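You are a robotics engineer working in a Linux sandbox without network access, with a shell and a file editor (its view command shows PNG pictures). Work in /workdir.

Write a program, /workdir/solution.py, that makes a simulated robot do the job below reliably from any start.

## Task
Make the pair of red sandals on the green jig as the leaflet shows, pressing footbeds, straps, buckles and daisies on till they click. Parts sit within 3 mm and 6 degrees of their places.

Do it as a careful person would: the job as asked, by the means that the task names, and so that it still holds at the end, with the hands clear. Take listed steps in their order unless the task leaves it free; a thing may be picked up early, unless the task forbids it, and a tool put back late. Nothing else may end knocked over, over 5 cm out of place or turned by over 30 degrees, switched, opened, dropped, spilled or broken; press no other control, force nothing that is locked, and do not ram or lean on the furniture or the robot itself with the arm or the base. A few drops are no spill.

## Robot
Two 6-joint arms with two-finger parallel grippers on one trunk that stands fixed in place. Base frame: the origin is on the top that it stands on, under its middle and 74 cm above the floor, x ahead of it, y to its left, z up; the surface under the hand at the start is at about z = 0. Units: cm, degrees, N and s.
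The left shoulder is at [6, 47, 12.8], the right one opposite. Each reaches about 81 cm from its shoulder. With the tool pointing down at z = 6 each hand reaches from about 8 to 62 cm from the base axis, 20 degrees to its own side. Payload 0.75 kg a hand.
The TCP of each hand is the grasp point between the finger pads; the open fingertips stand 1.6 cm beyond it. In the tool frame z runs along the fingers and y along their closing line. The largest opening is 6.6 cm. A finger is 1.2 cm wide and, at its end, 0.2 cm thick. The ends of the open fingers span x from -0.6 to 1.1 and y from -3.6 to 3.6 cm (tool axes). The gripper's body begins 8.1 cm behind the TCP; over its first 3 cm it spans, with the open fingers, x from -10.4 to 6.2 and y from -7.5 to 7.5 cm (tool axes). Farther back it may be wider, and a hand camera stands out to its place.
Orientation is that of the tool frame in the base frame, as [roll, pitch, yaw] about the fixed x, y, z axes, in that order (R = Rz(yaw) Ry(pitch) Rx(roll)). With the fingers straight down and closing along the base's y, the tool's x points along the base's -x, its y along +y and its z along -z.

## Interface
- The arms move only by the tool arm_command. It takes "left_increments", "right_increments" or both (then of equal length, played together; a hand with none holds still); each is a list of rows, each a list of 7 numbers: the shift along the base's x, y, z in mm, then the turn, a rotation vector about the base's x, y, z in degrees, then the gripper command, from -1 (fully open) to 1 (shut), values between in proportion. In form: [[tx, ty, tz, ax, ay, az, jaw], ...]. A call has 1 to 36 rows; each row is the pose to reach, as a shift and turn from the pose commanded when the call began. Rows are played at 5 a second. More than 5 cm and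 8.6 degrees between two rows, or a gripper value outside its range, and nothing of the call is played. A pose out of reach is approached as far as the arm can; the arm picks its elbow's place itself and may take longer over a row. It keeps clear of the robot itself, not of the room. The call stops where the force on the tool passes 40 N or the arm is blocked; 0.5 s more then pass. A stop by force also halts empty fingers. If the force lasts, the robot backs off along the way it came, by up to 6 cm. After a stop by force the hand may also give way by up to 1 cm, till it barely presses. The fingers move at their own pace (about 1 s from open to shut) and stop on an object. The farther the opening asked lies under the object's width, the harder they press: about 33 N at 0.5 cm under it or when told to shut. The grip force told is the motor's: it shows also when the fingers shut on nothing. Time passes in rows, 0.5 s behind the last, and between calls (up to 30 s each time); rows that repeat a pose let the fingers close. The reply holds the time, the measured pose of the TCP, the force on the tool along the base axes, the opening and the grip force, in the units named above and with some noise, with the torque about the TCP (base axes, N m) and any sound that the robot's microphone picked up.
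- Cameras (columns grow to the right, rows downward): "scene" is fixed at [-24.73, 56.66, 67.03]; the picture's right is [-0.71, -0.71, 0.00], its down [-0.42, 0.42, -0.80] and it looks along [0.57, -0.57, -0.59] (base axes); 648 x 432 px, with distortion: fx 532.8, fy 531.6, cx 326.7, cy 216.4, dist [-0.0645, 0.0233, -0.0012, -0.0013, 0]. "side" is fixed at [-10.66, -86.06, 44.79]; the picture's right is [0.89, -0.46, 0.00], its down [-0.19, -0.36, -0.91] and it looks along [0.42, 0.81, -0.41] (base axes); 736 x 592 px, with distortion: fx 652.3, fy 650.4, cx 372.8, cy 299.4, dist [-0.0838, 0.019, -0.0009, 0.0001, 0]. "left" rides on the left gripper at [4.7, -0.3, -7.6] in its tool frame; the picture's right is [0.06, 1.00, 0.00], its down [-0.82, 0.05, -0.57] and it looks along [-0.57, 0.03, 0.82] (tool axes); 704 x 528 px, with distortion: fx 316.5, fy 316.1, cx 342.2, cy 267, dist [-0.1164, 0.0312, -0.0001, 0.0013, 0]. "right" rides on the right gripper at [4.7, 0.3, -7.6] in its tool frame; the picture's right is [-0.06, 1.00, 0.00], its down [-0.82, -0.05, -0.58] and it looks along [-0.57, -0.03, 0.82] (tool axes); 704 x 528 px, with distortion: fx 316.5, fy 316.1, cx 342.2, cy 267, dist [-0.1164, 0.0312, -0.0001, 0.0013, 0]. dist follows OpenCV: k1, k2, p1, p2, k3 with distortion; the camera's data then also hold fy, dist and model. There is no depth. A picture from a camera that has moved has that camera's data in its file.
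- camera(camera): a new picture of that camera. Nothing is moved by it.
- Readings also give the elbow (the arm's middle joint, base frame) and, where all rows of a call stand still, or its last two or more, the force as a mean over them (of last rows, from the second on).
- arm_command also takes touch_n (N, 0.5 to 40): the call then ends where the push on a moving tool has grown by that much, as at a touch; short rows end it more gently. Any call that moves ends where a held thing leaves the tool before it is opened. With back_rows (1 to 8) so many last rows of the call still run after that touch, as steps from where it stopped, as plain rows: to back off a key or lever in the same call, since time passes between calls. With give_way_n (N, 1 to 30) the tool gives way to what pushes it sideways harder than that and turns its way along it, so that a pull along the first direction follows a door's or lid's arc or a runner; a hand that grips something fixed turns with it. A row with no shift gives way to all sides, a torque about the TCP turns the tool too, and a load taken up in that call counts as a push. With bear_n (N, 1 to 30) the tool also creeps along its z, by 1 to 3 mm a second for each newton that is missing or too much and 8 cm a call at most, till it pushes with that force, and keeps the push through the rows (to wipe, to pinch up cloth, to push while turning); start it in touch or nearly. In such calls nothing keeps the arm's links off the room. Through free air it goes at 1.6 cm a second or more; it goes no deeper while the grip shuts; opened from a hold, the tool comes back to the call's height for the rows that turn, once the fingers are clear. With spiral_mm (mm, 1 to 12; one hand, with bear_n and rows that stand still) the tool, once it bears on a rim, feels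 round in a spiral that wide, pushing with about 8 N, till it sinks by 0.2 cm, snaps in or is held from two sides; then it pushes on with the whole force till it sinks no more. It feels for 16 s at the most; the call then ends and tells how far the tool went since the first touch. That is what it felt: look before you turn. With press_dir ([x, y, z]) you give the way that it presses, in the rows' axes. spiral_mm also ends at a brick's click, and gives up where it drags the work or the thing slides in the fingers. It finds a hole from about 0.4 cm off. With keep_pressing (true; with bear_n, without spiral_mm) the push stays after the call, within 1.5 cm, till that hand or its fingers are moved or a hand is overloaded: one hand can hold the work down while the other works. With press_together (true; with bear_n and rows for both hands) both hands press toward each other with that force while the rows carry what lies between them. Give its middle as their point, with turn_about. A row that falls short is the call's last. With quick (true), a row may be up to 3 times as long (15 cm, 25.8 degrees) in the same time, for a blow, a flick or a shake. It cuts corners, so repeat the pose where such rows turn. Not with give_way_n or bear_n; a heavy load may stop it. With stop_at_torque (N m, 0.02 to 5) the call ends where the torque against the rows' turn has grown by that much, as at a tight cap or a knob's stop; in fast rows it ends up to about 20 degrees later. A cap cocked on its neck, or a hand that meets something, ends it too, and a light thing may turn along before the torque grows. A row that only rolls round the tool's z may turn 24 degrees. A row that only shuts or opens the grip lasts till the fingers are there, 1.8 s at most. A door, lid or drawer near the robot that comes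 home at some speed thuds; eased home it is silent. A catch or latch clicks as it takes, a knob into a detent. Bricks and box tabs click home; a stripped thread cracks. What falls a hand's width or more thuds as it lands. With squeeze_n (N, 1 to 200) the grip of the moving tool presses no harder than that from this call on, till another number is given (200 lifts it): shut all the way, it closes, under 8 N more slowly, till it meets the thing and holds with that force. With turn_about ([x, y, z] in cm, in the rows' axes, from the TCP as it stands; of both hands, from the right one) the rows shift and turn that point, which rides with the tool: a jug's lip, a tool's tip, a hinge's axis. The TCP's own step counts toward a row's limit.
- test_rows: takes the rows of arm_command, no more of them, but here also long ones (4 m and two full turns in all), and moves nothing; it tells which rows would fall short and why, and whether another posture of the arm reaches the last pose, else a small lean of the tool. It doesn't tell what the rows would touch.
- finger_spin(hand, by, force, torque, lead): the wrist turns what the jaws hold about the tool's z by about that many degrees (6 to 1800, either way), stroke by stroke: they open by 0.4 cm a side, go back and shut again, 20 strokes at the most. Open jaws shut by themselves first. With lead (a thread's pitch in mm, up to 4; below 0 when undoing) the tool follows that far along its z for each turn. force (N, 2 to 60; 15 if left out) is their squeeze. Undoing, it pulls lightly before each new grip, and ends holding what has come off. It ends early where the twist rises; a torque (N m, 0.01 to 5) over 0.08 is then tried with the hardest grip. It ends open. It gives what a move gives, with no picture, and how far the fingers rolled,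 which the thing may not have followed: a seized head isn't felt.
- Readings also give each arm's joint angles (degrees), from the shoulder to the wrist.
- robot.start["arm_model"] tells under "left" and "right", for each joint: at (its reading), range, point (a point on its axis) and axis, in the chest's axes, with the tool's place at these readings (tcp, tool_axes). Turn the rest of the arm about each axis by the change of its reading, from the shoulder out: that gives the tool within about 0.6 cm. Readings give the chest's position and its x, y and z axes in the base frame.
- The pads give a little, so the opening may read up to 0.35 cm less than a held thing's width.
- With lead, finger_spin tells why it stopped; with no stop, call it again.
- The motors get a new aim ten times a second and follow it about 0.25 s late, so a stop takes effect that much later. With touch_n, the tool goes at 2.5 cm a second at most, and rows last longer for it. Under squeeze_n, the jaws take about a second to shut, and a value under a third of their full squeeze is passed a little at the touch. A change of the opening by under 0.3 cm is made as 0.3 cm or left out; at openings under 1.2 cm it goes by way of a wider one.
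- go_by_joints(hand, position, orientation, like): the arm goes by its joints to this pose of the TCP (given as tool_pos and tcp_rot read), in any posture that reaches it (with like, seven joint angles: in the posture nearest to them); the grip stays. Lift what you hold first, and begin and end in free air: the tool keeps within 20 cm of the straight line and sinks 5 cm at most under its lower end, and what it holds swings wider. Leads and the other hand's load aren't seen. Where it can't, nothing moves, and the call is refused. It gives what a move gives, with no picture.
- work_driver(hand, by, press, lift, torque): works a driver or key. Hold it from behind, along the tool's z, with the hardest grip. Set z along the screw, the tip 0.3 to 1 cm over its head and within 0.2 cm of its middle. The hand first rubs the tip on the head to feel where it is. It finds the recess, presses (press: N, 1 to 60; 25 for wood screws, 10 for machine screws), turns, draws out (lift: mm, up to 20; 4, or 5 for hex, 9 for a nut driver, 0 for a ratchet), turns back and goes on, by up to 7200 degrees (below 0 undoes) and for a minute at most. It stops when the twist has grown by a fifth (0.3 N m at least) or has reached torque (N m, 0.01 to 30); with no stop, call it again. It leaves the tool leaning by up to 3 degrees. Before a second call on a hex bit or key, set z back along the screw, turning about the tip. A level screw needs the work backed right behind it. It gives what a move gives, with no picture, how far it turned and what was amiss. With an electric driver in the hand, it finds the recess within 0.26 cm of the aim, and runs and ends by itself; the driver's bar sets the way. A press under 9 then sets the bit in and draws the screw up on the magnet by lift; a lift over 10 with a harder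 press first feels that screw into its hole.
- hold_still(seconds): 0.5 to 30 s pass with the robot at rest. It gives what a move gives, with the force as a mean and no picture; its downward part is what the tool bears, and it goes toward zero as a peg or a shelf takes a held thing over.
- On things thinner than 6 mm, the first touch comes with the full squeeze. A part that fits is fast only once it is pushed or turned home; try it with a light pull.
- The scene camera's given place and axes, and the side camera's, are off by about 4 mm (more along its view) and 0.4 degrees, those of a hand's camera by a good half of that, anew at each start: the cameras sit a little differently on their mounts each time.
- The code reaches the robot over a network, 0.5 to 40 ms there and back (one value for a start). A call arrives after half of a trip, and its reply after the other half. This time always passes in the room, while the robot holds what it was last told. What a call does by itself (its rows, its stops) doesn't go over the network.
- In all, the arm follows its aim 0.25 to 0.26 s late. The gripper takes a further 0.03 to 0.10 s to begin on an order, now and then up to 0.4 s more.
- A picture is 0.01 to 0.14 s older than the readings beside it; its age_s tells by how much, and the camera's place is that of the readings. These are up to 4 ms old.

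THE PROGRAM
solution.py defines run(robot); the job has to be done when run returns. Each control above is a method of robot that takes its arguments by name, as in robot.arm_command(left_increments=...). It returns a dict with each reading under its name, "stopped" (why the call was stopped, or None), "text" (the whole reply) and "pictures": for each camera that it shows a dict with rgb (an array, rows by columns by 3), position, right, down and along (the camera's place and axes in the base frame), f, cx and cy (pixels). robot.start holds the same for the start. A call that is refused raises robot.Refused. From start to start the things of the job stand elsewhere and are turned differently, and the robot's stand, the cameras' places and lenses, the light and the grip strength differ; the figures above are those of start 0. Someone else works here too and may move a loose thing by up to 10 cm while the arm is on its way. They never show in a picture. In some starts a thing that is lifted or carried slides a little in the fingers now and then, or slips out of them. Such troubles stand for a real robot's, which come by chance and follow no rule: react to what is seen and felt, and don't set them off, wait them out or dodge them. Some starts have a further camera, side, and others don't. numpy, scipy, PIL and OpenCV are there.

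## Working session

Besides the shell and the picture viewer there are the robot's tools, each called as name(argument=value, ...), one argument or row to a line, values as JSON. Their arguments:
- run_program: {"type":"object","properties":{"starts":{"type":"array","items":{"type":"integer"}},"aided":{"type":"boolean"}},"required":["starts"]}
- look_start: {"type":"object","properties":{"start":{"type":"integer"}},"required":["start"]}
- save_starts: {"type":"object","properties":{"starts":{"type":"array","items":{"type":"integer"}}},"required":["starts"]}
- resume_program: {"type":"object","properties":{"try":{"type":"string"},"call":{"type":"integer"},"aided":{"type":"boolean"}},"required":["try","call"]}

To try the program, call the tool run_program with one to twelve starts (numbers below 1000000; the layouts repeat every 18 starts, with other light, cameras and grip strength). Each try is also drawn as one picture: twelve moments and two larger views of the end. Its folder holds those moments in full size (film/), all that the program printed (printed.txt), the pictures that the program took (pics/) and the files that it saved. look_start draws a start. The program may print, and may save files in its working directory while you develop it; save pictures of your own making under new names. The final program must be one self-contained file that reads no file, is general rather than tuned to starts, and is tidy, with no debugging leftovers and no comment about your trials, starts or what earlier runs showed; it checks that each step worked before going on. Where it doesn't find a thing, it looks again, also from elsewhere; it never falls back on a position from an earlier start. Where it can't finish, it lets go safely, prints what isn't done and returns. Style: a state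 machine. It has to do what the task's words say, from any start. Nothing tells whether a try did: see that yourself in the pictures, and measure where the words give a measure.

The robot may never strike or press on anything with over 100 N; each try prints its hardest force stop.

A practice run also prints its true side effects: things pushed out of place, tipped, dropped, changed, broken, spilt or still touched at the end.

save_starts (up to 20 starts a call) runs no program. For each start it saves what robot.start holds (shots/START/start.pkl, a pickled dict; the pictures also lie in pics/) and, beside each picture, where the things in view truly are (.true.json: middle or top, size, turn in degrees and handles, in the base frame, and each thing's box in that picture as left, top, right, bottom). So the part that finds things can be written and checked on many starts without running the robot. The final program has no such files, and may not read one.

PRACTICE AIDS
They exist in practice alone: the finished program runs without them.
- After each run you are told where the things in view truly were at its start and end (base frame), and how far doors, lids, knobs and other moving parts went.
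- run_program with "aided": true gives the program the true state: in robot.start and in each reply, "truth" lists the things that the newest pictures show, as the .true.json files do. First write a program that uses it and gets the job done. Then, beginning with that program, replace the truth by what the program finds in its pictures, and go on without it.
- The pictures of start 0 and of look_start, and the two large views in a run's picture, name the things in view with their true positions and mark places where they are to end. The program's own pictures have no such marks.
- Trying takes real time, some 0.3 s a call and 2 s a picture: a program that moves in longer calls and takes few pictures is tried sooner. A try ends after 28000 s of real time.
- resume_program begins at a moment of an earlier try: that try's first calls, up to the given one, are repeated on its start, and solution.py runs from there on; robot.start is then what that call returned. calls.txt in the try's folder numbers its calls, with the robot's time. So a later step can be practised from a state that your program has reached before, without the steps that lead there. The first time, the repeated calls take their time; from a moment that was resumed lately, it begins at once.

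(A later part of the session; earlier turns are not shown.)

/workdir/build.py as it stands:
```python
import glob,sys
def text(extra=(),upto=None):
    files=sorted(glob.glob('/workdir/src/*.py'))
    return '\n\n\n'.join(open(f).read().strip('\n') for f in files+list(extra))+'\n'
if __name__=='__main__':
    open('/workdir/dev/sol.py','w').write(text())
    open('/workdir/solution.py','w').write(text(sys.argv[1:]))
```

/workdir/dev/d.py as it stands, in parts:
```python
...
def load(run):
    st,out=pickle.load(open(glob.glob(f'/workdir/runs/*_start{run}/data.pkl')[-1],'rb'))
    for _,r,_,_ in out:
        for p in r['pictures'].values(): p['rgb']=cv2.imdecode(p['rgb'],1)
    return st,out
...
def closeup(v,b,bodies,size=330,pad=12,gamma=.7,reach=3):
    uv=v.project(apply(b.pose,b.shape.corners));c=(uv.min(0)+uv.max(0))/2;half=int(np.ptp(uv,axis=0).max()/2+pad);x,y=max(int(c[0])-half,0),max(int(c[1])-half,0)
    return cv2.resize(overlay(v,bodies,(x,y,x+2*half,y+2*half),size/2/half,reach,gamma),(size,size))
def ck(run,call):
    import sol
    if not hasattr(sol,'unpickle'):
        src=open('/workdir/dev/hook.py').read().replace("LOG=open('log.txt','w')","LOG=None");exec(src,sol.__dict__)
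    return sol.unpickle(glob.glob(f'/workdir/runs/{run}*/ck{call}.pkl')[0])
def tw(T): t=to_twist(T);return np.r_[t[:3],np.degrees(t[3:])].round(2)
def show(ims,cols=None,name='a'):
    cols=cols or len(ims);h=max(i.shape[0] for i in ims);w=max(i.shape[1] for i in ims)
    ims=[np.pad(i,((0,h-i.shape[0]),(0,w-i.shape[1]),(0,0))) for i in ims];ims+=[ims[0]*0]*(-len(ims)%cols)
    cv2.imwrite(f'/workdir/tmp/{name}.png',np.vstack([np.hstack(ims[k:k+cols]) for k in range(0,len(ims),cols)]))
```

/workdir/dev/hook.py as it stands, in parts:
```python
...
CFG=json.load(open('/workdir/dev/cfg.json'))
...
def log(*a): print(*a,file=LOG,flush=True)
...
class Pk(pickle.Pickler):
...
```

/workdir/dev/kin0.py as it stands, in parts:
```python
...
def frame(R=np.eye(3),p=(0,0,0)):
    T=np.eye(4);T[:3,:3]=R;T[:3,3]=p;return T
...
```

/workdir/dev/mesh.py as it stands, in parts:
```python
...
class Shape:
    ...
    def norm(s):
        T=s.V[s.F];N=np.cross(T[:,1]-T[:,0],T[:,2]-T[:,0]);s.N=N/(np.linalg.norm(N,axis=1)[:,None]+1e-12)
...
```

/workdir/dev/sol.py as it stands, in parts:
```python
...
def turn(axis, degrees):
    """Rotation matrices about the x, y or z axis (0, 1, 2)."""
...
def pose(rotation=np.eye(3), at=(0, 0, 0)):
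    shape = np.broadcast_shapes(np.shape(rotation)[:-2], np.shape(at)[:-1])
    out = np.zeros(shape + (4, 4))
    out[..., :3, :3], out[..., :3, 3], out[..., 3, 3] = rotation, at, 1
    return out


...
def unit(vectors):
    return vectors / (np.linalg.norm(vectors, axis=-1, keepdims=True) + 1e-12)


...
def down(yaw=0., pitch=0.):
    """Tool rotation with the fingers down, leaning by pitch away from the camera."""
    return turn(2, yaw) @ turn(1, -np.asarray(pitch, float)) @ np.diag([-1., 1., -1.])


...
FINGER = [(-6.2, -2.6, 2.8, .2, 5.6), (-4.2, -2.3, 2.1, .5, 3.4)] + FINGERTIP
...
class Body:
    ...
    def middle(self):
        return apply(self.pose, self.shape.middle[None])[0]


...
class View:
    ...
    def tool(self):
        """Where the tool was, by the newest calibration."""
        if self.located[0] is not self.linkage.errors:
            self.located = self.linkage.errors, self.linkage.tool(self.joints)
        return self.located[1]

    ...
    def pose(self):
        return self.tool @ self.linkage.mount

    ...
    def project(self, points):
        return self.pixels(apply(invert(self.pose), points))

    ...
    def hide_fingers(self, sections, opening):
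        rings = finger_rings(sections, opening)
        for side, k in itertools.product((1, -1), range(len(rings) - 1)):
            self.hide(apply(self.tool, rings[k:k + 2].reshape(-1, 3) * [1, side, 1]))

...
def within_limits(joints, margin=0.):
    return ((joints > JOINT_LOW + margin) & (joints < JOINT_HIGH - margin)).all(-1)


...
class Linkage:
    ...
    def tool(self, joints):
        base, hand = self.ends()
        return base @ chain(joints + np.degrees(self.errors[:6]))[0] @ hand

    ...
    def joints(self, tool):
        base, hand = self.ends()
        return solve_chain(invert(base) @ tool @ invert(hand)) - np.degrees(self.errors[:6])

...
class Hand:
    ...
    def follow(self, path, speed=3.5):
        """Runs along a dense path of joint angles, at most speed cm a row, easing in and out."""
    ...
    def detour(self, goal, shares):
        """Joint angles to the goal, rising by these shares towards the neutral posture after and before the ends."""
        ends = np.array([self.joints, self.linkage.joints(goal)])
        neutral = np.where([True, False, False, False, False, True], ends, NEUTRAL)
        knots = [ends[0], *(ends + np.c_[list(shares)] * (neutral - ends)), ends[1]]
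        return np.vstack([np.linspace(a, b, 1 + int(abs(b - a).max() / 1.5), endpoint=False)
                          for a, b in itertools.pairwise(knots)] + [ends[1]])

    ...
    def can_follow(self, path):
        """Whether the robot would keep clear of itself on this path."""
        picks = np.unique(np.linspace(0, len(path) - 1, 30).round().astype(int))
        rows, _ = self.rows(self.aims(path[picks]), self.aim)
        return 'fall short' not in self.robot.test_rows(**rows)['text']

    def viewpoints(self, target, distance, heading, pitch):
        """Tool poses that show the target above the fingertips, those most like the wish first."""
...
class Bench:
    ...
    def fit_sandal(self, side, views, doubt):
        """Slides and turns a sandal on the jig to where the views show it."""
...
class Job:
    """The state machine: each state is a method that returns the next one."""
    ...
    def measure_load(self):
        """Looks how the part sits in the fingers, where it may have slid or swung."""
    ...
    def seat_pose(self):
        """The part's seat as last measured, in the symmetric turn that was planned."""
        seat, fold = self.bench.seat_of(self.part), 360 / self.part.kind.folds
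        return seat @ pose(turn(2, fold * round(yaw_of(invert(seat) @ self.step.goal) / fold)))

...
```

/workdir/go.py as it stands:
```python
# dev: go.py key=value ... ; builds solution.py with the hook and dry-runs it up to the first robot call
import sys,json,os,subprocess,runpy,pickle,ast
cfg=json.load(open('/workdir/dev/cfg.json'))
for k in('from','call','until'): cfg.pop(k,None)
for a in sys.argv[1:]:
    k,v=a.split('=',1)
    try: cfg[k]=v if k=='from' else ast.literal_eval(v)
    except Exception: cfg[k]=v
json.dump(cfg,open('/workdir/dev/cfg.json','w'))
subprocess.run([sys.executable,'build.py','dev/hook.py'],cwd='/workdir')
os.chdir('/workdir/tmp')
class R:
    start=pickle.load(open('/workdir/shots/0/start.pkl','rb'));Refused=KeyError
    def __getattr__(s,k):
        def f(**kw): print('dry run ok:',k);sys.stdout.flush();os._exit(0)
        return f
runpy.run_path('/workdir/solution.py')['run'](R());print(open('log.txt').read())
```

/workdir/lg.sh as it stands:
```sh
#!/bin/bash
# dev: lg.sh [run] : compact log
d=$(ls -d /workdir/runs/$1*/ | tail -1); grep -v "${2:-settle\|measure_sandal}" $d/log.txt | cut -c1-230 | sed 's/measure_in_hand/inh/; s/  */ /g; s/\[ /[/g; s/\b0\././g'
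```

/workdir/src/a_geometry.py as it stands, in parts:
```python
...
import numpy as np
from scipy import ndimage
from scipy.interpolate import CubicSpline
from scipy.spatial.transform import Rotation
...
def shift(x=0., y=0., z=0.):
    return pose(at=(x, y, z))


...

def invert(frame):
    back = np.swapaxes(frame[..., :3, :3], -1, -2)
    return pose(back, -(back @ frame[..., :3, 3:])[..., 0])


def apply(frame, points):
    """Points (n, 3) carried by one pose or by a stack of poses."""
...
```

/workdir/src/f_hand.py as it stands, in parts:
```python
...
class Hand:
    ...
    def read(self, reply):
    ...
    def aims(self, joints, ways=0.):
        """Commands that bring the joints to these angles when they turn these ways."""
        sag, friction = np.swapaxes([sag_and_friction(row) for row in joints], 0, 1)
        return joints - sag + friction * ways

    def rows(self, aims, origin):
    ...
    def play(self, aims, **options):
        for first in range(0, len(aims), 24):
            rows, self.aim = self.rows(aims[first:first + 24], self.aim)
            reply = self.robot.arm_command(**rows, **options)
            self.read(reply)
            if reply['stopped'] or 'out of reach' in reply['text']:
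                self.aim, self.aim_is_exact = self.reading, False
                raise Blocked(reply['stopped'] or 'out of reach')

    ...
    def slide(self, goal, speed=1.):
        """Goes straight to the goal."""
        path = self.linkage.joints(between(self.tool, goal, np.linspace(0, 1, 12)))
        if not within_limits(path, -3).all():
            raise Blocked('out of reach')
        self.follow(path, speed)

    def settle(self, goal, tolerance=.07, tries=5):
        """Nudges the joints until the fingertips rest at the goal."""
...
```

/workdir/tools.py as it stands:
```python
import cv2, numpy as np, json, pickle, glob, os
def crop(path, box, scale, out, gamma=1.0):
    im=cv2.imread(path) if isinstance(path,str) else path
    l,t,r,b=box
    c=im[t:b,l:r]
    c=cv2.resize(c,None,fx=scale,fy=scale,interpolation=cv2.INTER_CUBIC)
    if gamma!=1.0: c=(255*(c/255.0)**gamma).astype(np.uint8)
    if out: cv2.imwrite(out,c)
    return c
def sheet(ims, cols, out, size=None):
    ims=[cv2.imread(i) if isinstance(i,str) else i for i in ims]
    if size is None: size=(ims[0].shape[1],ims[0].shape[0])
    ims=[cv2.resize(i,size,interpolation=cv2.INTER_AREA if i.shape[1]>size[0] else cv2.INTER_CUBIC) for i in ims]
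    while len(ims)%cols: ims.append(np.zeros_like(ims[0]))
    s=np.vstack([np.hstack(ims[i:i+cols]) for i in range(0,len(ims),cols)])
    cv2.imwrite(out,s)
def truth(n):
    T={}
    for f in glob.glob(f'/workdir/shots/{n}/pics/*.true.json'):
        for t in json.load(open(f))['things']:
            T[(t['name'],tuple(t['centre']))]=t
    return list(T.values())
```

```bash
cd /workdir && ./lg.sh 019_start190 | cut -c1-170 | sed -n '/examine right toe/,$p' | head -70
```

```text
[558] examine right toe strap
 examine .67 true [15.1, -29.3, .9] y84.0 t86 me [15.44 -29.62 1.01] y83 t90
 choose_step right w6.4 tilt 30>60 [12. -19. .]
 approach [.76 143. .14 1.75]
 measure_load .82/1 [-. -.03 .01 -.26 -1.48 -.7 ] o6.25
 measure_load .87/1 [.03 . -.01 .47 -3.94 -.72] o6.25
[583] examine right toe strap
 examine .92 true [11.6, -18.8, 2.1] y80.0 t0 me [12.04 -19.01 2.15] y80 t0
 choose_step right w1.6 tilt 0>0 True
 approach [.9 90. .03 .7 ]
 measure_load .87/1 [-.11 -.06 -.11 -.75 .99 -.39] o1.44
 measure_load .88/1 [-.09 -.06 -.11 -.67 .53 -.61] o1.44
 measure_load .89/1 [-.1 -.06 -.1 -.61 .56 -.7 ] o1.44
 push [-.03 .02 .1 ] 4:14/.06 8:16/.06 12:20/.04 16:26/-.07 [-.09 -.04 .09] SNAP
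 inspect .77 [.06 -.09 -.01 -.12 .5 .09] sandal [.14 -.08 .36] true [34.3, -.5, 5.5] y-90.0 t0 me [34.8 -.8 5.63] y-90 t0
[625] examine left buckle
 examine .64 true [39.4, 41.1, 1.2] y91.0 t0 me [40.21 40.91 1.25] y91 t10
 choose_step left w2.4 tilt 3>7 True
 approach [.52 174. .1 2.19]
 measure_load .86/1 [.09 -.01 .34 -.97 -1.85 -.06] o2.31
 measure_load .78/1 [.16 -.01 .23 -1.09 -2.95 -.46] o2.31
 measure_load .79/1 [.19 -.01 .18 -1.04 -4.06 -.63] o2.31
 push [-.02 -.01 .26] 4:13/.18 8:16/.13 [-.03 .01 .14] SNAP
 inspect .60 [.02 -.1 -. -5.96 1.7 -.03] sandal [-.13 -.04 -.4 ] true [30.2, 11.0, 8.7] y89.0 t0 me [30.74 10.74 8.72] y89 t0
[671] examine right buckle
 examine .66 true [28.1, -35.9, .9] y81.0 t22 me [28.46 -36.18 .8 ] y80 t23
 choose_step right w1.9 tilt 17>8 True
 approach [.73 169. .04 1.7 ]
 measure_load .53/19 [. .01 -.09 .44 -1.29 .25] o1.83
 measure_load .47/19 [.04 -.01 -.11 1.27 -1.78 -.73] o1.83
 measure_load .47/19 [.05 -.02 -.12 .98 -2.27 -.81] o1.83
 push [.03 .03 .1 ] 4:13/.05 8:13/-.01 [.02 -.05 .01] SNAP
 inspect .60 [.07 .06 -.08 .48 1.02 -.38] sandal [.15 -.06 .25] true [30.2, -.9, 8.7] y-90.0 t0 me [30.68 -1.23 8.72] y-90 t0
[712] examine left daisy
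 examine .89 true [43.2, 43.7, 1.3] y-92.0 t0 me [43.97 43.55 1.31] y88 t0
 choose_step left w1.9 tilt 0>0 True
 approach [.89 149. .16 .69]
 measure_load .78/1 [.1 .02 .23 -.13 2.99 -.7 ] o1.8
 measure_load .83/1 [.11 .01 .19 -.3 2.97 -.61] o1.8
 measure_load .87/1 [.13 -.01 .15 -.88 2.9 -.23] o1.8
 push [.01 .02 .57] 4:18/.56 8:23/.54 12:22/.15 16:24/.14 20:27/.13 24:32/.08 [-.17 -.01 .14] -
 measure_load .80/19 [-.46 -. .06 .63 32.43 .47] o1.78
 choose_step False
!! [757] carry left daisy: Setback no place for it as it is held
[763] examine left daisy
 examine .82 true [34.5, 33.5, 1.3] y89.0 t0 me [35.22 33.38 1.27] y-46 t0
 choose_step left w1.9 tilt 0>0 True
 approach [.93 147. .19 .9 ]
 measure_load .89/1 [.01 -.01 .21 -.75 2.54 1.94] o1.83
 measure_load .84/1 [.03 -.01 .15 -.85 2.82 1.83] o1.83
 measure_load .86/1 [.03 -.02 .14 -1.02 3.17 2.31] o1.83
 push [. .08 .6 ] 4:20/.57 8:20/.57 12:24/.55 [.02 .06 .55] -
 measure_load .84/1 [-.06 -.04 .12 -1.24 6.27 3.53] o1.81
 choose_step left w1.9 tilt 3>6 [14. . .]
!! [807] carry left daisy: Setback it is not seen in the fingers
[813] examine left daisy
 examine .69 true [13.7, .3, .5] y-166.0 t0 me [14.21 .19 .48] y149 t0
 choose_step left w1.9 tilt 0>0 True
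 approach [.81 149. .13 1.4 ]
 measure_load .47/19 [.03 .01 .32 -.12 3.51 -1.62] o1.84
 measure_load .82/1 [.08 .01 .2 -.59 3.88 -1.39] o1.84
 measure_load .86/1 [.11 -. .16 -.92 3.27 -.33] o1.84
 push [-.06 .06 .59] 4:18/.59 8:21/.55 12:26/.51 [-.06 .08 .52] -
 measure_load .82/1 [-.03 -.02 .09 -1.4 8.89 .09] o1.84
 choose_step left w1.9 tilt 3>9 [14. . .]
 measure_load .54/19 [-.04 -.01 . -.25 3.2 .2 ] o1.84
[868] examine left daisy
!! [868] examine left daisy: Blocked no free way
[869] examine left daisy
!! [869] examine left daisy: Blocked no free way
```

```bash
cd /workdir && ls runs/019_start185/*.pkl | tr '\n' ' ' | sed 's/runs\/019_start185\///g'; cat > dev/q1.py <<'E'
from d import *
j=ck('019_start185',sys.argv[1])
print(j.state, j.part.name)
ims=[]
for v in j.recent:
    b=Body(j.part.shape,v.tool@j.in_hand) if j.in_hand is not None else j.part
    bodies=[x for x in j.bench.bodies if x is not j.part]+[b]
    ims.append(closeup(v,b,bodies,size=420,pad=40))
for v in j.views: 
    ims.append(cv2.resize(v.image[:,:,::-1],(420,315)))
show(ims,3)
E
grep -n "" runs/019_start185/calls.txt | sed -n 750,762p | cut -c1-150
```

```text
ck1001.pkl ck101.pkl ck108.pkl ck115.pkl ck123.pkl ck138.pkl ck141.pkl ck153.pkl ck159.pkl ck167.pkl ck177.pkl ck180.pkl ck198.pkl ck204.pkl ck212.pkl ck225.pkl ck228.pkl ck249.pkl ck255.pkl ck263.pkl ck276.pkl ck280.pkl ck292.pkl ck299.pkl ck307.pkl ck319.pkl ck322.pkl ck337.pkl ck343.pkl ck351.pkl ck361.pkl ck364.pkl ck379.pkl ck385.pkl ck393.pkl ck404.pkl ck408.pkl ck412.pkl ck419.pkl ck429.pkl ck433.pkl ck449.pkl ck455.pkl ck463.pkl ck474.pkl ck478.pkl ck486.pkl ck492.pkl ck504.pkl ck508.pkl ck512.pkl ck525.pkl ck531.pkl ck540.pkl ck545.pkl ck552.pkl ck563.pkl ck566.pkl ck570.pkl ck577.pkl ck589.pkl ck593.pkl ck607.pkl ck614.pkl ck622.pkl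 ck632.pkl ck636.pkl ck653.pkl ck656.pkl ck669.pkl ck672.pkl ck684.pkl ck690.pkl ck698.pkl ck710.pkl ck714.pkl ck725.pkl ck731.pkl ck739.pkl ck751.pkl ck755.pkl ck773.pkl ck779.pkl ck78.pkl ck786.pkl ck798.pkl ck802.pkl ck813.pkl ck819.pkl ck826.pkl ck838.pkl ck841.pkl ck856.pkl ck86.pkl ck862.pkl ck869.pkl ck881.pkl ck885.pkl ck898.pkl ck904.pkl ck911.pkl ck922.pkl ck925.pkl ck940.pkl ck946.pkl ck953.pkl ck963.pkl ck967.pkl ck98.pkl ck981.pkl ck988.pkl ck998.pkl ckfail1004.pkl ckfail1005.pkl ckfail1011.pkl ckfail1017.pkl ckfail508.pkl ckfail545.pkl ckfail970.pkl ckfail974.pkl 750:750 1143.5 s arm_command
751:751 1143.5 s camera
752:752 1143.7 s test_rows
753:753 1149.0 s arm_command
754:754 1153.0 s arm_command
755:755 1153.0 s camera
756:756 1155.5 s arm_command
757:757 1155.5 s camera
758:758 1157.0 s arm_command
759:759 1158.2 s arm_command
760:760 1159.3 s arm_command
761:761 1160.4 s arm_command
762:762 1161.5 s arm_command
```

```bash
cd /workdir && cat > dev/q1.py <<'E'
from d import *
ims=[]
for run,c in (('019_start185',755),('019_start185','fail970'),('019_start185',636),('019_start185',672)):
    j=ck(run,c)
    print(j.state.__name__, j.part.name, j.tries)
    for v in j.recent[-2:]:
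        b=Body(j.part.shape,v.tool@j.in_hand) if j.in_hand is not None else j.part
        bodies=[x for x in j.bench.bodies if x is not j.part]+[b]
        ims.append(closeup(v,b,bodies,size=400,pad=45))
show(ims,4)
E
python dev/q1.py
```

```text
seat left daisy 0
recover left daisy 0
seat left buckle 0
seat left buckle 2
```

View /workdir/tmp/a.png

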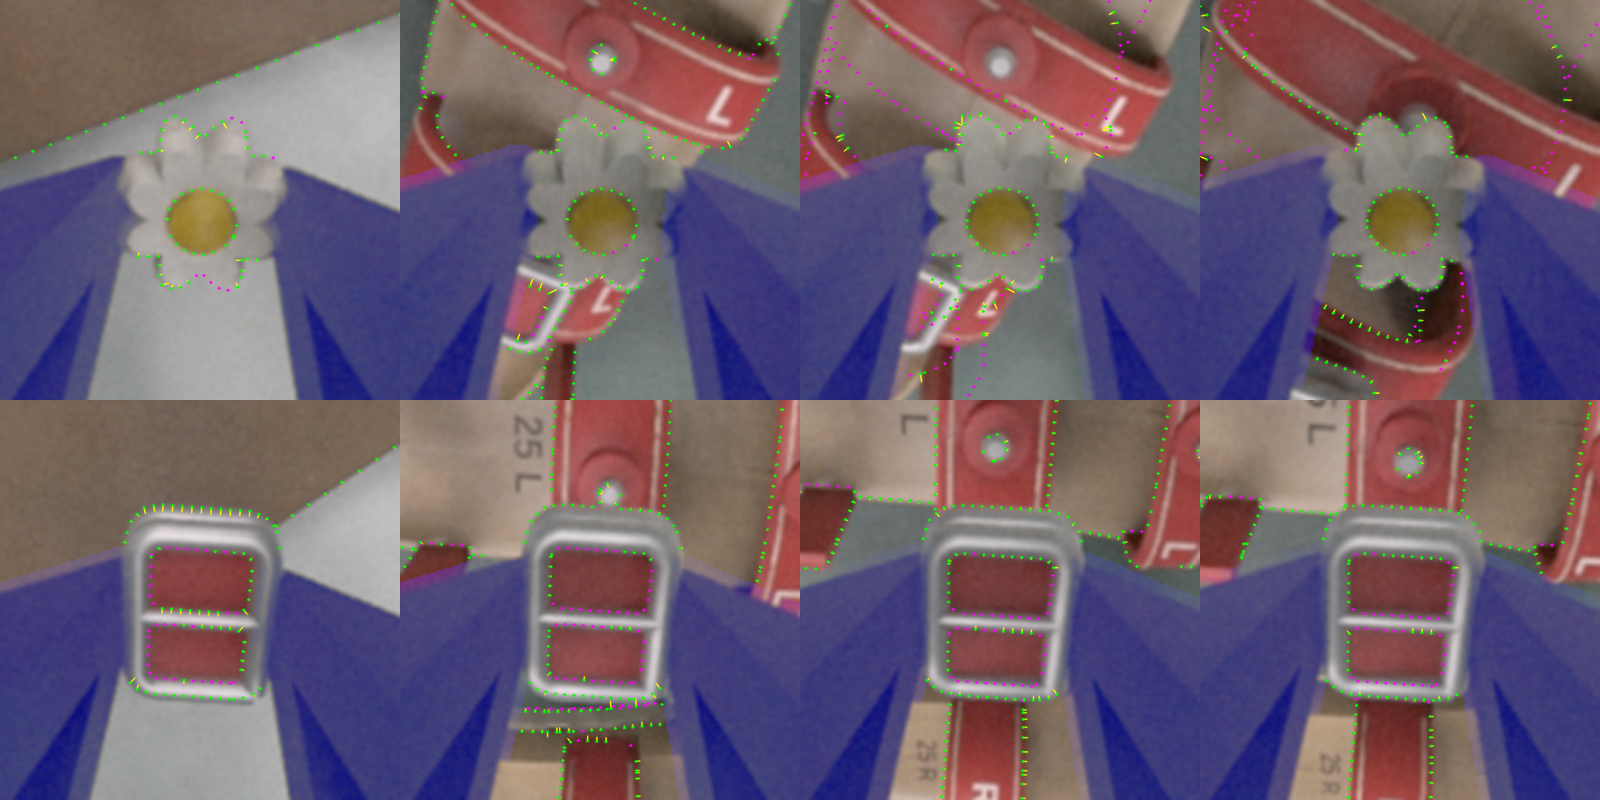

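```bash
cd /workdir && cat > dev/q2.py <<'E'
from d import *
for run,c in (('019_start185',636),('019_start185',755),('019_start185',802),('019_start185',925),('019_start185','fail970')):
    j=ck(run,c)
    p=j.bench.parts[0]
    print(c,np.linalg.svd(p.pose[:3,:3])[1]-1 if 0 else ['%.1e'%x for x in np.linalg.svd(p.pose[:3,:3])[1]-1], tw(j.bench.parts[0].on_jig))
E
python dev/q2.py
```

```text
636 ['2.1e-11', '-3.0e-10', '-1.4e-09'] [-5.59  0.11  1.78 -0.   -0.01  0.31]
755 ['4.6e-08', '-6.6e-07', '-3.1e-06'] [-5.5   0.16  1.78 -0.   -0.02  0.09]
802 ['4.1e-07', '-6.0e-06', '-2.8e-05'] [-5.51  0.26  1.77 -0.   -0.02  0.11]
925 ['3.0e-04', '-4.3e-03', '-2.0e-02'] [-5.47  0.53  1.77 -0.   -0.02  0.28]
fail970 ['8.2e-03', '-1.1e-01', '-4.3e-01'] [-5.47  0.77  1.77 -0.01 -0.02  1.44]
```

```bash
cd /workdir && python - <<'E'
import re
p='src/a_geometry.py';s=open(p).read()
s=s.replace('''def invert(frame):
    back = np.swapaxes(frame[..., :3, :3], -1, -2)
    return pose(back, -(back @ frame[..., :3, 3:])[..., 0])


''','')
s=s.replace("from scipy import ndimage\n","from numpy.linalg import inv as invert\nfrom scipy import ndimage\n")
open(p,'w').write(s)
p='src/f_hand.py';s=open(p).read()
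s=s.replace('''            rows, self.aim = self.rows(aims[first:first + 24], self.aim)
            reply = self.robot.arm_command(**rows, **options)
            self.read(reply)
''','''            rows, last = self.rows(aims[first:first + 24], self.aim)
            reply = self.robot.arm_command(**rows, **options)
            self.aim = last
            self.read(reply)
''')
open(p,'w').write(s)
E
cat > dev/patch2.py <<'E'
exec(open('/workdir/dev/patch1.py').read())
def seat(self):
    hand,part=self.hand,self.part
    hover=shift(z=part.kind.lead_in+.35)
    hand.slide(hover@self.seat_pose()@invert(self.in_hand),.7)
    view=self.measure_load();self.bench.fit_sandal(part.side,[view],.06)
    contact0=self.seat_pose()@invert(self.in_hand)
    log('tool axes',contact0[:2,0],contact0[:2,1],'seat',self.seat_pose()[:3,3])
    for dx,dy in CFG['grid']:
        contact=contact0.copy();contact[:2,3]+=contact[:2,:2]@(dx,dy)
        hand.slide(hover@contact,.3);hand.settle(hover@contact,.04)
        hand.snapped=False
        hand.slide(shift(z=.35)@contact,.1)
        off=(invert(contact0)@hand.tool)[:3,3];f=hand.force
        v=hand.view()
        T={t['name']:t for t in self.spy.seen}
        me=[t for t in self.spy.seen if part.kind.name in t['name'] and t['centre'][2]>6]
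        st=[t for t in self.spy.seen if t['name'].startswith(part.name.split()[0]+(' toe' if part.kind.name=='daisy' else ' instep'))]
        log('probe',dx,dy,off.round(2),f,hand.snapped,[(t['centre'],t['tilt']) for t in me+st],'me',(hand.tool@self.in_hand)[:3,3])
        if hand.snapped: break
        hand.slide(hover@contact,.3)
    self.measure_load()
Job.seat=seat
E
python go.py from=019_start185 call=755 patch=/workdir/dev/patch2.py "grid=[(0,0),(.1,0),(.2,0),(-.1,0),(-.2,0),(-.3,0),(-.4,0),(-.2,.1),(-.2,-.1),(-.2,.2),(-.2,-.2),(0,.15),(0,-.15)]"
```

```text
dry run ok: arm_command
```

resume_program(
  try="019_start185",
  call=755,
  aided=true,
)

```text
start 185: the program ran to its end; ended at 1288 s after 111 calls; force stops 0; side effects: sd daisy l is still touched; picture: runs/020_start185/film.png
truly, at the start (base frame, cm): sandal jig middle [30.4, 5.0, 1.3], turned -90.0 degrees; left child outsole middle [35.2, 24.0, 2.3], turned -90.0 degrees; right child outsole middle [35.2, -14.0, 2.3], turned -90.0 degrees; left child footbed middle [36.3, 36.2, 2.4], turned -112.0 degrees; heel strap middle [21.1, 22.8, 3.1], turned 141.0 degrees; left instep strap middle [21.5, 32.5, 3.4], turned -90.0 degrees; buckle middle [28.6, 43.6, 1.2], turned -130.0 degrees; left toe strap middle [24.4, 46.3, 1.4], turned 100.0 degrees; daisy button middle [33.6, 44.8, 1.3], turned -136.0 degrees; right child footbed middle [35.2, -23.7, 2.4], turned -90.0 degrees; heel strap middle [21.2, -14.0, 3.1], turned -90.0 degrees; right instep strap middle [21.0, -25.4, 1.9], turned 15.0 degrees; buckle middle [41.2, -33.6, 1.2], turned -140.0 degrees; right toe strap middle [7.3, -25.6, 0.8], turned 58.0 degrees; daisy button middle [29.7, -31.0, 1.3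], turned -118.0 degrees; right sandal board middle [31.0, -22.5, 0.8], turned -90.0 degrees
truly, at the end (base frame, cm): sandal jig middle [30.5, 5.0, 1.3], turned -90.0 degrees; left child outsole middle [30.8, 10.4, 2.6], turned -90.0 degrees; right child outsole middle [30.8, -0.6, 2.6], turned -89.0 degrees; left child footbed middle [30.8, 10.4, 3.7], turned -90.0 degrees; heel strap middle [24.6, 10.4, 5.7], turned -90.0 degrees; left instep strap middle [30.2, 10.5, 6.1], turned -90.0 degrees; buckle middle [30.2, 10.8, 8.7], turned 90.0 degrees; left toe strap middle [34.3, 10.3, 5.5], turned -90.0 degrees; daisy button middle [33.9, 10.8, 8.3], turned 3.0 degrees; right child footbed middle [30.8, -0.6, 3.7], turned -89.0 degrees; heel strap middle [24.7, -0.7, 5.7], turned -89.0 degrees; right instep strap middle [30.3, -0.7, 6.1], turned -89.0 degrees; buckle middle [30.3, -1.0, 8.7], turned -89.0 degrees; right toe strap middle [34.4, -0.5, 5.5], turned -89.0 degrees; daisy button middle [29.7, -31.0, 1.3], turned -118.0 degrees; sandal leaflet middle [56.7, 7.7, 13.3], turned -91.0 degrees
Not done: left daisy, right daisy
```

```bash
cd /workdir; ./lg.sh 020
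```

```text
 measure_load .84/1 [.07 .01 -.26 -.38 2.89 -1.56] o1.84
tool axes [.93 .36] [.36 -.93] seat [34.75 10.77 7.3 ]
probe 0 0 [-.05 -.03 -.68] [-3.6 4.2 2.2] False [([34.0, 10.6, 8.1], 3), ([34.3, 10.4, 5.5], 0)] me [34.73 10.78 7.99]
probe .1 0 [.01 -.04 -.69] [-5.1 3.9 .2] False [([34.0, 10.6, 8.1], 3), ([34.3, 10.4, 5.5], 0)] me [34.78 10.81 7.99]
probe .2 0 [.09 -.04 -.67] [-2.9 4.8 1.4] False [([34.1, 10.6, 8.1], 3), ([34.3, 10.4, 5.5], 0)] me [34.85 10.84 7.97]
probe -.1 0 [-.14 -.01 -.66] [-.5 -.1 3.2] False [([33.9, 10.5, 8.1], 2), ([34.3, 10.4, 5.5], 0)] me [34.65 10.73 7.97]
probe -.2 0 [-.21 .02 -.68] [.8 -.2 4.1] False [([33.8, 10.5, 8.1], 2), ([34.3, 10.3, 5.5], 0)] me [34.6 10.68 8. ]
probe -.3 0 [-.31 .03 -.62] [.7 -.5 4.9] False [([33.7, 10.4, 8.1], 1), ([34.3, 10.3, 5.5], 0)] me [34.51 10.63 7.94]
probe -.4 0 [-.43 .01 -.58] [.8 -.3 3.2] False [([33.6, 10.4, 8.1], 4), ([34.3, 10.3, 5.5], 0)] me [34.39 10.6 7.91]
probe -.2 .1 [-.26 .08 -.59] [1.6 -1.6 6. ] False [([33.8, 10.4, 8.1], 4), ([34.3, 10.3, 5.5], 0)] me [34.57 10.61 7.91]
probe -.2 -.1 [-.17 -.21 -.6 ] [-3.4 4.5 .6] False [([33.8, 10.7, 8.1], 4), ([34.3, 10.3, 5.5], 0)] me [34.55 10.91 7.92]
probe -.2 .2 [-.22 .08 -.6 ] [-3.6 4.6 2.1] False [([33.8, 10.4, 8.1], 4), ([34.3, 10.3, 5.5], 0)] me [34.61 10.62 7.92]
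probe -.2 -.2 [-.3 -.25 -.59] [.5 -.7 7.4] False [([33.7, 10.7, 8.1], 4), ([34.3, 10.3, 5.5], 0)] me [34.41 10.9 7.91]
probe 0 .15 [.04 .03 -.62] [6. -7.2 7.1] False [([34.0, 10.5, 8.1], 4), ([34.3, 10.3, 5.5], 0)] me [34.83 10.75 7.92]
probe 0 -.15 [-.05 -.22 -.62] [4.9 -5. 8.2] False [([33.9, 10.8, 8.1], 4), ([34.4, 10.3, 5.5], 0)] me [34.65 10.96 7.93]
 measure_load .83/1 [-.12 .03 -.23 .02 10.12 -3.84] o1.82
end 866 1288.4 cpu 2 MB 131 missing ['left daisy', 'right daisy']
```

```bash
cd /workdir && python - <<'E'
import json,glob
seen={}
for f in glob.glob('shots/*/pics/*.true.json')+glob.glob('shots/*/*.true.json'):
    d=json.load(open(f))
    for t in (d if isinstance(d,list) else d.get('things',d.get('truth',[]))):
        if 'daisy' in t['name'] or 'buckle' in t['name']:
            seen.setdefault((t['name'],t.get('tilt'),tuple(t['size']),t['centre'][2]),[]).append(f.split('/')[1])
for k,v in sorted(seen.items()): print(k,sorted(set(v))[:6])
E
```

```text
('buckle', 0, (2.4, 1.9, 0.8), 1.2) ['0', '1', '10', '1018', '12', '13']
('buckle', 22, (2.4, 1.9, 0.8), 0.9) ['10', '1018']
('buckle', 23, (2.4, 1.9, 0.8), 0.9) ['15']
('buckle', 30, (2.4, 1.9, 0.8), 1.1) ['2', '20']
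('buckle', 32, (2.4, 1.9, 0.8), 1.0) ['17']
('buckle', 33, (2.4, 1.9, 0.8), 1.0) ['11']
('buckle', 38, (2.4, 1.9, 0.8), 0.9) ['11']
('daisy button', 0, (2.0, 2.0, 0.9), 0.5) ['11', '14', '32', '5000']
('daisy button', 0, (2.0, 2.0, 0.9), 1.3) ['0', '1', '10', '1018', '11', '12']
('daisy button', 32, (2.0, 2.0, 0.9), 0.9) ['7']
('daisy button', 37, (2.0, 2.0, 0.9), 0.9) ['12', '30']
('daisy button', 45, (2.0, 2.0, 0.9), 1.0) ['6']
('daisy button', 74, (2.0, 2.0, 0.9), 0.9) ['4']
('daisy button', 90, (2.0, 2.0, 0.9), 1.0) ['15', '7']
```

```bash
cd /workdir && cat > dev/patch3.py <<'E'
exec(open('/workdir/dev/patch1.py').read())
def seat(self):
    L,R=self.hands;out=[]
    def go(h,goal):
        if not within_limits(h.linkage.joints(goal),-3): return False
        path=h.detour(goal,(0,0))
        if not h.can_follow(path[::-3][::-1]): return False
        h.follow(path);return True
    L.slide(shift(z=6)@L.tool)
    for k,(yaw,pitch,roll) in enumerate(CFG['poses']):
        goal=pose(down(yaw,pitch)@turn(2,roll),(26,0,20))
        ok=go(L,goal);log('left',yaw,pitch,ok)
        if not ok: continue
        own=L.view();own.hide_fingers(FINGER,L.opening)
        target=(L.tool@self.in_hand)[:3,3]
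        for hd,p in CFG['looks']:
            ok=any(go(R,g) for g in R.viewpoints(target,11.5,hd,p)[:25])
            log(' right',hd,p,ok)
            if ok:
                v=R.view();v.hide_fingers(FINGER,R.opening);out.append((v,L.tool,own))
        go(R,pose(down(60),(22,-22,22)))
    self.shots=out;Pk(open('ck9999.pkl','wb')).dump(self)
Job.seat=seat
E
python - <<'E'
import sys;sys.path[:0]=['/workdir/dev']
from d import *
j=ck('019_start185',755);L,R=j.hands
for yaw in(-90,-60,90,120):
  for p in(-90,-60,-30,30,60,90):
    g=pose(down(yaw,p),(26,0,20));print(yaw,p,g[:3,2],L.linkage.joints(g).round(0),within_limits(L.linkage.joints(g)))
for hd,p in((70,0),(70,30),(70,-30),(-110,-30),(-110,0),(-110,30)):
    g=R.viewpoints(np.array([26,0,20]),11.5,hd,p)[0];print(hd,p,unit(np.array([26,0,20])-(g@R.linkage.mount)[:3,3]),g[:3,3])
E
```

```text
-90 -90 [-0.  1. -0.] [-73.  nan  nan  nan  nan  nan] False
-90 -60 [-0.    0.87 -0.5 ] [-72.  nan  nan  nan  nan  nan] False
-90 -30 [-0.    0.5  -0.87] [-70.  nan  nan  nan  nan  nan] False
-90 30 [ 0.   -0.5  -0.87] [-61.  13.  84. -18.  60.  35.] True
-90 60 [ 0.   -0.87 -0.5 ] [-55.   5. 109. -72.  33.  88.] True
-90 90 [ 0. -1. -0.] [ -53.   12.  122. -135.   57.  149.] True
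-60 -90 [-0.5   0.87 -0.  ] [-64.  nan  nan  nan  nan  nan] False
-60 -60 [-0.43  0.75 -0.5 ] [-64.  nan  nan  nan  nan  nan] False
-60 -30 [-0.25  0.43 -0.87] [-65.  nan  nan  nan  nan  nan] False
-60 30 [ 0.25 -0.43 -0.87] [-68.  11.  86.   4.  55. -10.] True
-60 60 [ 0.43 -0.75 -0.5 ] [-70.   2. 113.  57.  13. -62.] False
-60 90 [ 0.5  -0.87 -0.  ] [ -71.    9.  127.  163.   49. -168.] False
90 -90 [-0. -1. -0.] [ -53.   13.  123. -135.   58.  -30.] True
90 -60 [-0.   -0.87 -0.5 ] [-55.   5. 110. -74.  33. -90.] True
90 -30 [-0.   -0.5  -0.87] [ -61.   12.   85.  -18.   59. -144.] True
90 30 [ 0.    0.5  -0.87] [-70.  nan  nan  nan  nan  nan] False
90 60 [ 0.    0.87 -0.5 ] [-72.  nan  nan  nan  nan  nan] False
90 90 [ 0.  1. -0.] [-73.  nan  nan  nan  nan  nan] False
120 -90 [ 0.5  -0.87 -0.  ] [-71.   9. 128. 163.  50.  11.] False
120 -60 [ 0.43 -0.75 -0.5 ] [-70.   1. 114.  62.  12. 112.] False
120 -30 [ 0.25 -0.43 -0.87] [-68.  10.  88.   4.  54. 170.] True
120 30 [-0.25  0.43 -0.87] [-65.  nan  nan  nan  nan  nan] False
120 60 [-0.43  0.75 -0.5 ] [-64.  nan  nan  nan  nan  nan] False
120 90 [-0.5   0.87 -0.  ] [-64.  nan  nan  nan  nan  nan] False
70 0 [ 0.15  0.35 -0.92] [26.59  0.69 24.07]
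70 30 [ 0.26  0.66 -0.71] [26.03 -0.84 24.09]
70 -30 [-0.25  0.07 -0.97] [28.85 -1.37 22.72]
-110 -30 [ 0.    0.26 -0.97] [25.41 -3.11 22.72]
-110 0 [-0.04 -0.26 -0.97] [25.57 -1.34 23.93]
-110 30 [-0.05 -0.38 -0.92] [25.52 -1.47 22.48]
```

```bash
cd /workdir && python go.py from=019_start185 call=755 patch=/workdir/dev/patch3.py "poses=[(-90,15,0),(-90,45,0),(-90,90,0)]" "looks=[(90,20),(90,45),(90,70)]"
```

```text
dry run ok: arm_command
```

resume_program(
  try="019_start185",
  call=755,
)

```text
start 185: the program ran to its end; ended at 1339 s after 171 calls; force stops 7, the hardest at 40 N; side effects: sd daisy l is still touched; picture: runs/021_start185/film.png
truly, at the start (base frame, cm): sandal jig middle [30.4, 5.0, 1.3], turned -90.0 degrees; left child outsole middle [35.2, 24.0, 2.3], turned -90.0 degrees; right child outsole middle [35.2, -14.0, 2.3], turned -90.0 degrees; left child footbed middle [36.3, 36.2, 2.4], turned -112.0 degrees; heel strap middle [21.1, 22.8, 3.1], turned 141.0 degrees; left instep strap middle [21.5, 32.5, 3.4], turned -90.0 degrees; buckle middle [28.6, 43.6, 1.2], turned -130.0 degrees; left toe strap middle [24.4, 46.3, 1.4], turned 100.0 degrees; daisy button middle [33.6, 44.8, 1.3], turned -136.0 degrees; right child footbed middle [35.2, -23.7, 2.4], turned -90.0 degrees; heel strap middle [21.2, -14.0, 3.1], turned -90.0 degrees; right instep strap middle [21.0, -25.4, 1.9], turned 15.0 degrees; buckle middle [41.2, -33.6, 1.2], turned -140.0 degrees; right toe strap middle [7.3, -25.6, 0.8], turned 58.0 degrees; daisy button middle [29.7, -31.0, 1.3], turned -118.0 degrees; right sandal board middle [31.0, -22.5, 0.8], turned -90.0 degrees
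truly, at the end (base frame, cm): sandal jig middle [30.4, 5.0, 1.3], turned -90.0 degrees; left child outsole middle [30.7, 10.5, 2.6], turned -90.0 degrees; right child outsole middle [30.8, -0.6, 2.6], turned -89.0 degrees; left child footbed middle [30.7, 10.5, 3.7], turned -90.0 degrees; heel strap middle [24.5, 10.5, 5.7], turned -90.0 degrees; left instep strap middle [30.1, 10.6, 6.1], turned -90.0 degrees; buckle middle [30.1, 10.9, 8.7], turned 90.0 degrees; left toe strap middle [34.2, 10.4, 5.6], turned -90.0 degrees; daisy button middle [25.1, -0.8, 17.5], turned 116.0 degrees; right child footbed middle [30.8, -0.6, 3.7], turned -89.0 degrees; heel strap middle [24.7, -0.7, 5.7], turned -89.0 degrees; right instep strap middle [30.3, -0.7, 6.1], turned -89.0 degrees; buckle middle [30.3, -1.0, 8.7], turned -89.0 degrees; right toe strap middle [34.4, -0.5, 5.5], turned -89.0 degrees; daisy button middle [29.7, -31.0, 1.3], turned -118.0 degrees; right sandal board middle [31.0, -22.5, 0.8], turned -90.0 degrees
left daisy: stopped in row 9 (right hand): the force on the tool passed its limit at 40 N (the readings are from after the stop) (hand on the other arm); the commanded pose is now the measured one
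left daisy: stopped in row 11 (left hand): the force on the tool passed its limit at 40 N (the readings are from after the stop) (hand on the other arm); the commanded pose is now the measured one
left daisy: no free way
left daisy: no free way
left daisy: it has shifted in the fingers
left daisy: stopped in row 7 (right hand): the force on the tool passed its limit at 40 N (the readings are from after the stop) (hand on the other arm); the commanded pose is now the measured one
left daisy: stopped in row 4 (left hand): the force on the tool passed its limit at 40 N (the readings are from after the stop) (hand on the other arm); the commanded pose is now the measured one
left daisy: stopped in row 4 (right hand): the force on the tool passed its limit at 40 N (the readings are from after the stop); the commanded pose is now the measured one
left daisy: stopped in row 5 (left hand): the force on the tool passed its limit at 40 N (the readings are from after the stop) (hand on the other arm); the commanded pose is now the measured one
left daisy: stopped in row 7 (left hand): the force on the tool passed its limit at 40 N (the readings are from after the stop) (hand on the other arm); the commanded pose is now the measured one
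left daisy: it found no way there; nothing moved
left daisy: it found no way there; nothing moved
Not done: left daisy, right daisy
```

```bash
cd /workdir; ./lg.sh 021; cat > dev/q3.py <<'E'
from d import *
j=ck(sys.argv[1],9999)
ims=[]
for v,T,own in j.shots:
    b=Body(j.part.shape,T@j.in_hand)
    c=v.project(b.middle[None])[0].astype(int);h=60
    ims.append(cv2.resize(v.image[c[1]-h:c[1]+h,c[0]-h:c[0]+h,::-1],(480,480),interpolation=cv2.INTER_CUBIC))
    ray=(invert(b.pose)@v.pose)[:3,3];print(ray,np.linalg.norm(ray))
show(ims,3)
E
python dev/q3.py 021
```

```text
left -90 15 True
 right 90 20 False
 right 90 45 True
 right 90 70 True
left -90 45 True
 >> 797 stopped in row 9 (right hand): the force on the tool passed its limit at 40 N (the readings are from after the stop) (hand on the 
!! [797] seat left daisy: Blocked stopped in row 9 (right hand): the force on the tool passed its limit at 40 N (the readings are from
 >> 800 stopped in row 11 (left hand): the force on the tool passed its limit at 40 N (the readings are from after the stop) (hand on the 
!! [800] lay_down left daisy: Blocked stopped in row 11 (left hand): the force on the tool passed its limit at 40 N (the readings are from
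[807] examine left daisy
!! [807] examine left daisy: Blocked no free way
[808] examine left daisy
 examine .69 
 choose_step left w1.9 tilt 0>0 True
 approach [.8 142. .12 2.04]
 measure_load .51/19 [.92 -. .36 -1.47 -51.06 .65] o1.85
 choose_step left w1.9 tilt 0>51 True
!! [830] carry left daisy: Blocked no free way
[836] examine left daisy
 examine .76 
 choose_step left w1.9 tilt 0>0 True
 approach [.76 139. .11 1.44]
 measure_load .54/19 [1.15 -.02 .06 -1.6 -53.35 .24] o1.85
 choose_step left w1.9 tilt 0>53 True
 measure_load .86/19 [-.53 .01 .64 .4 57.56 -1.16] o1.85
!! [864] carry left daisy: Setback it has shifted in the fingers
 choose_step left w1.9 tilt 53>4 True
 measure_load .86/1 [.01 .01 -.01 .97 -.48 .47] o1.85
left -90 15 True
 right 90 20 False
 right 90 45 True
 right 90 70 True
left -90 45 True
 >> 910 stopped in row 7 (right hand): the force on the tool passed its limit at 40 N (the readings are from after the stop) (hand on the 
!! [910] seat left daisy: Blocked stopped in row 7 (right hand): the force on the tool passed its limit at 40 N (the readings are from
 >> 913 stopped in row 4 (left hand): the force on the tool passed its limit at 40 N (the readings are from after the stop) (hand on the o 
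!! [913] lay_down left daisy: Blocked stopped in row 4 (left hand): the force on the tool passed its limit at 40 N (the readings are from 
 >> 917 stopped in row 4 (right hand): the force on the tool passed its limit at 40 N (the readings are from after the stop); the commande 
!! [917] lay_down left daisy: Blocked stopped in row 4 (right hand): the force on the tool passed its limit at 40 N (the readings are from
 >> 921 stopped in row 5 (left hand): the force on the tool passed its limit at 40 N (the readings are from after the stop) (hand on the o 
!! [921] lay_down left daisy: Blocked stopped in row 5 (left hand): the force on the tool passed its limit at 40 N (the readings are from 
 >> 924 stopped in row 7 (left hand): the force on the tool passed its limit at 40 N (the readings are from after the stop) (hand on the o 
!! [924] lay_down left daisy: Blocked stopped in row 7 (left hand): the force on the tool passed its limit at 40 N (the readings are from 
!! [924] give_up left daisy: Blocked stopped in row 7 (left hand): the force on the tool passed its limit at 40 N (the readings are from 
!! [924] give_up left daisy: Refused it found no way there; nothing moved
!! [924] give_up left daisy: Refused it found no way there; nothing moved
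end 924 1339.4 cpu 19 MB 194 missing ['left daisy', 'right daisy']Traceback (most recent call last):
  File "/workdir/dev/q3.py", line 2, in <module>
    j=ck(sys.argv[1],9999)
  File "/workdir/dev/d.py", line 33, in ck
    return sol.unpickle(glob.glob(f'/workdir/runs/{run}*/ck{call}.pkl')[0])
                        ~~~~~~~~~~~~~~~~~~~~~~~~~~~~~~~~~~~~~~~~~~~~~~~^^^
IndexError: list index out of range
```

View /workdir/tmp/a.png

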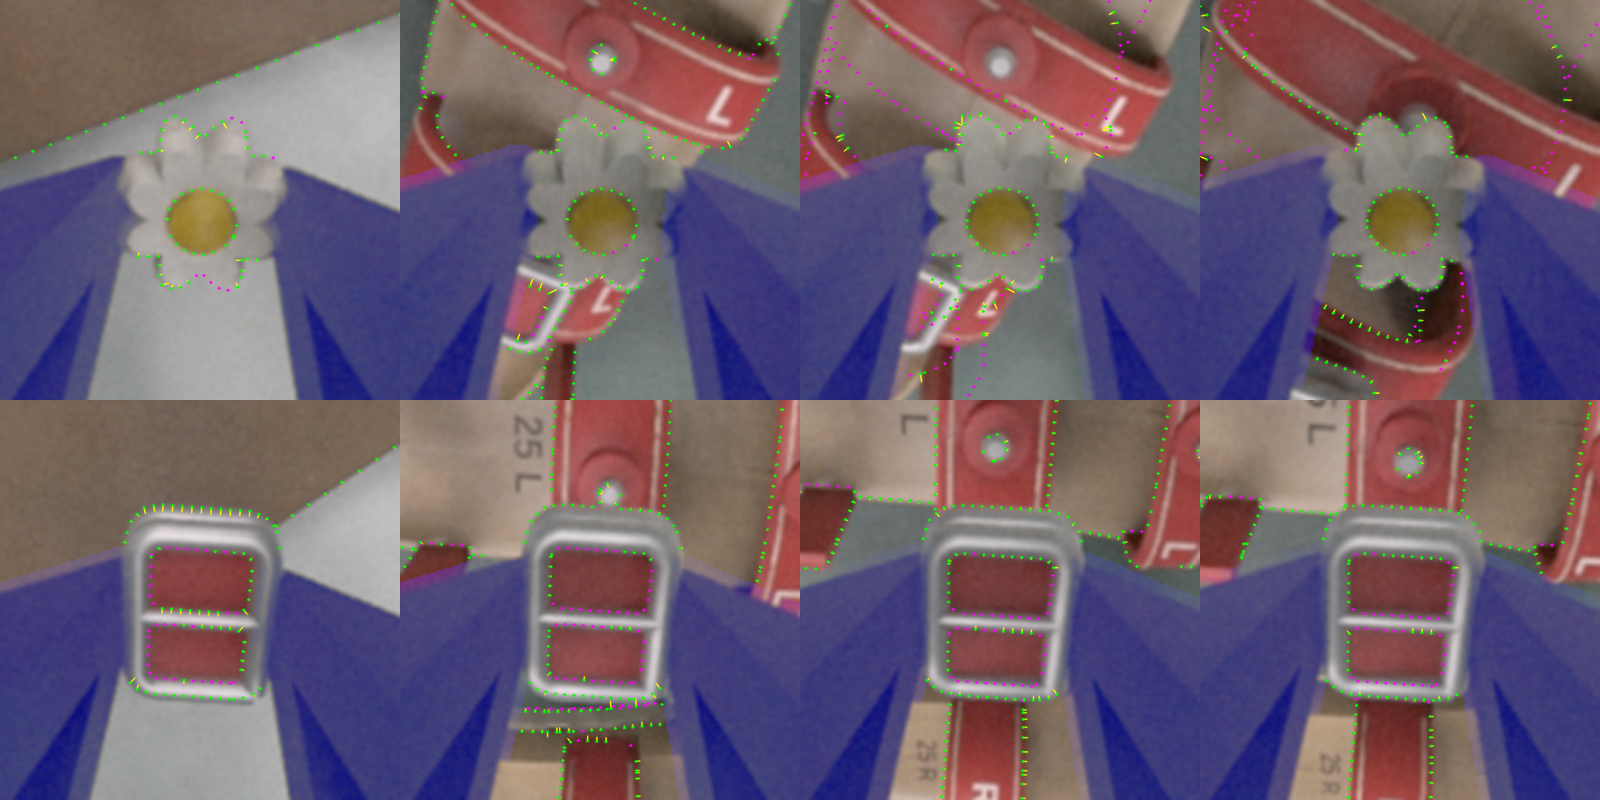

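```bash
cd /workdir && ls runs/021_start185/pics | grep right | grep png | tr '\n' ' '; python - <<'E'
import cv2,glob,numpy as np
fs=sorted(glob.glob('/workdir/runs/021_start185/pics/*right.png'))
print(len(fs))
ims=[cv2.imread(f) for f in fs[-4:]]
ims=[cv2.resize(i[60:270,235:445],(630,630),interpolation=cv2.INTER_CUBIC) for i in ims]
cv2.imwrite('/workdir/tmp/a.png',np.vstack([np.hstack(ims[:2]),np.hstack(ims[2:])]))
E
```

```text
843_right.png 846_right.png 869_right.png 873_right.png 899_right.png 903_right.png 958_right.png 961_right.png 8
```

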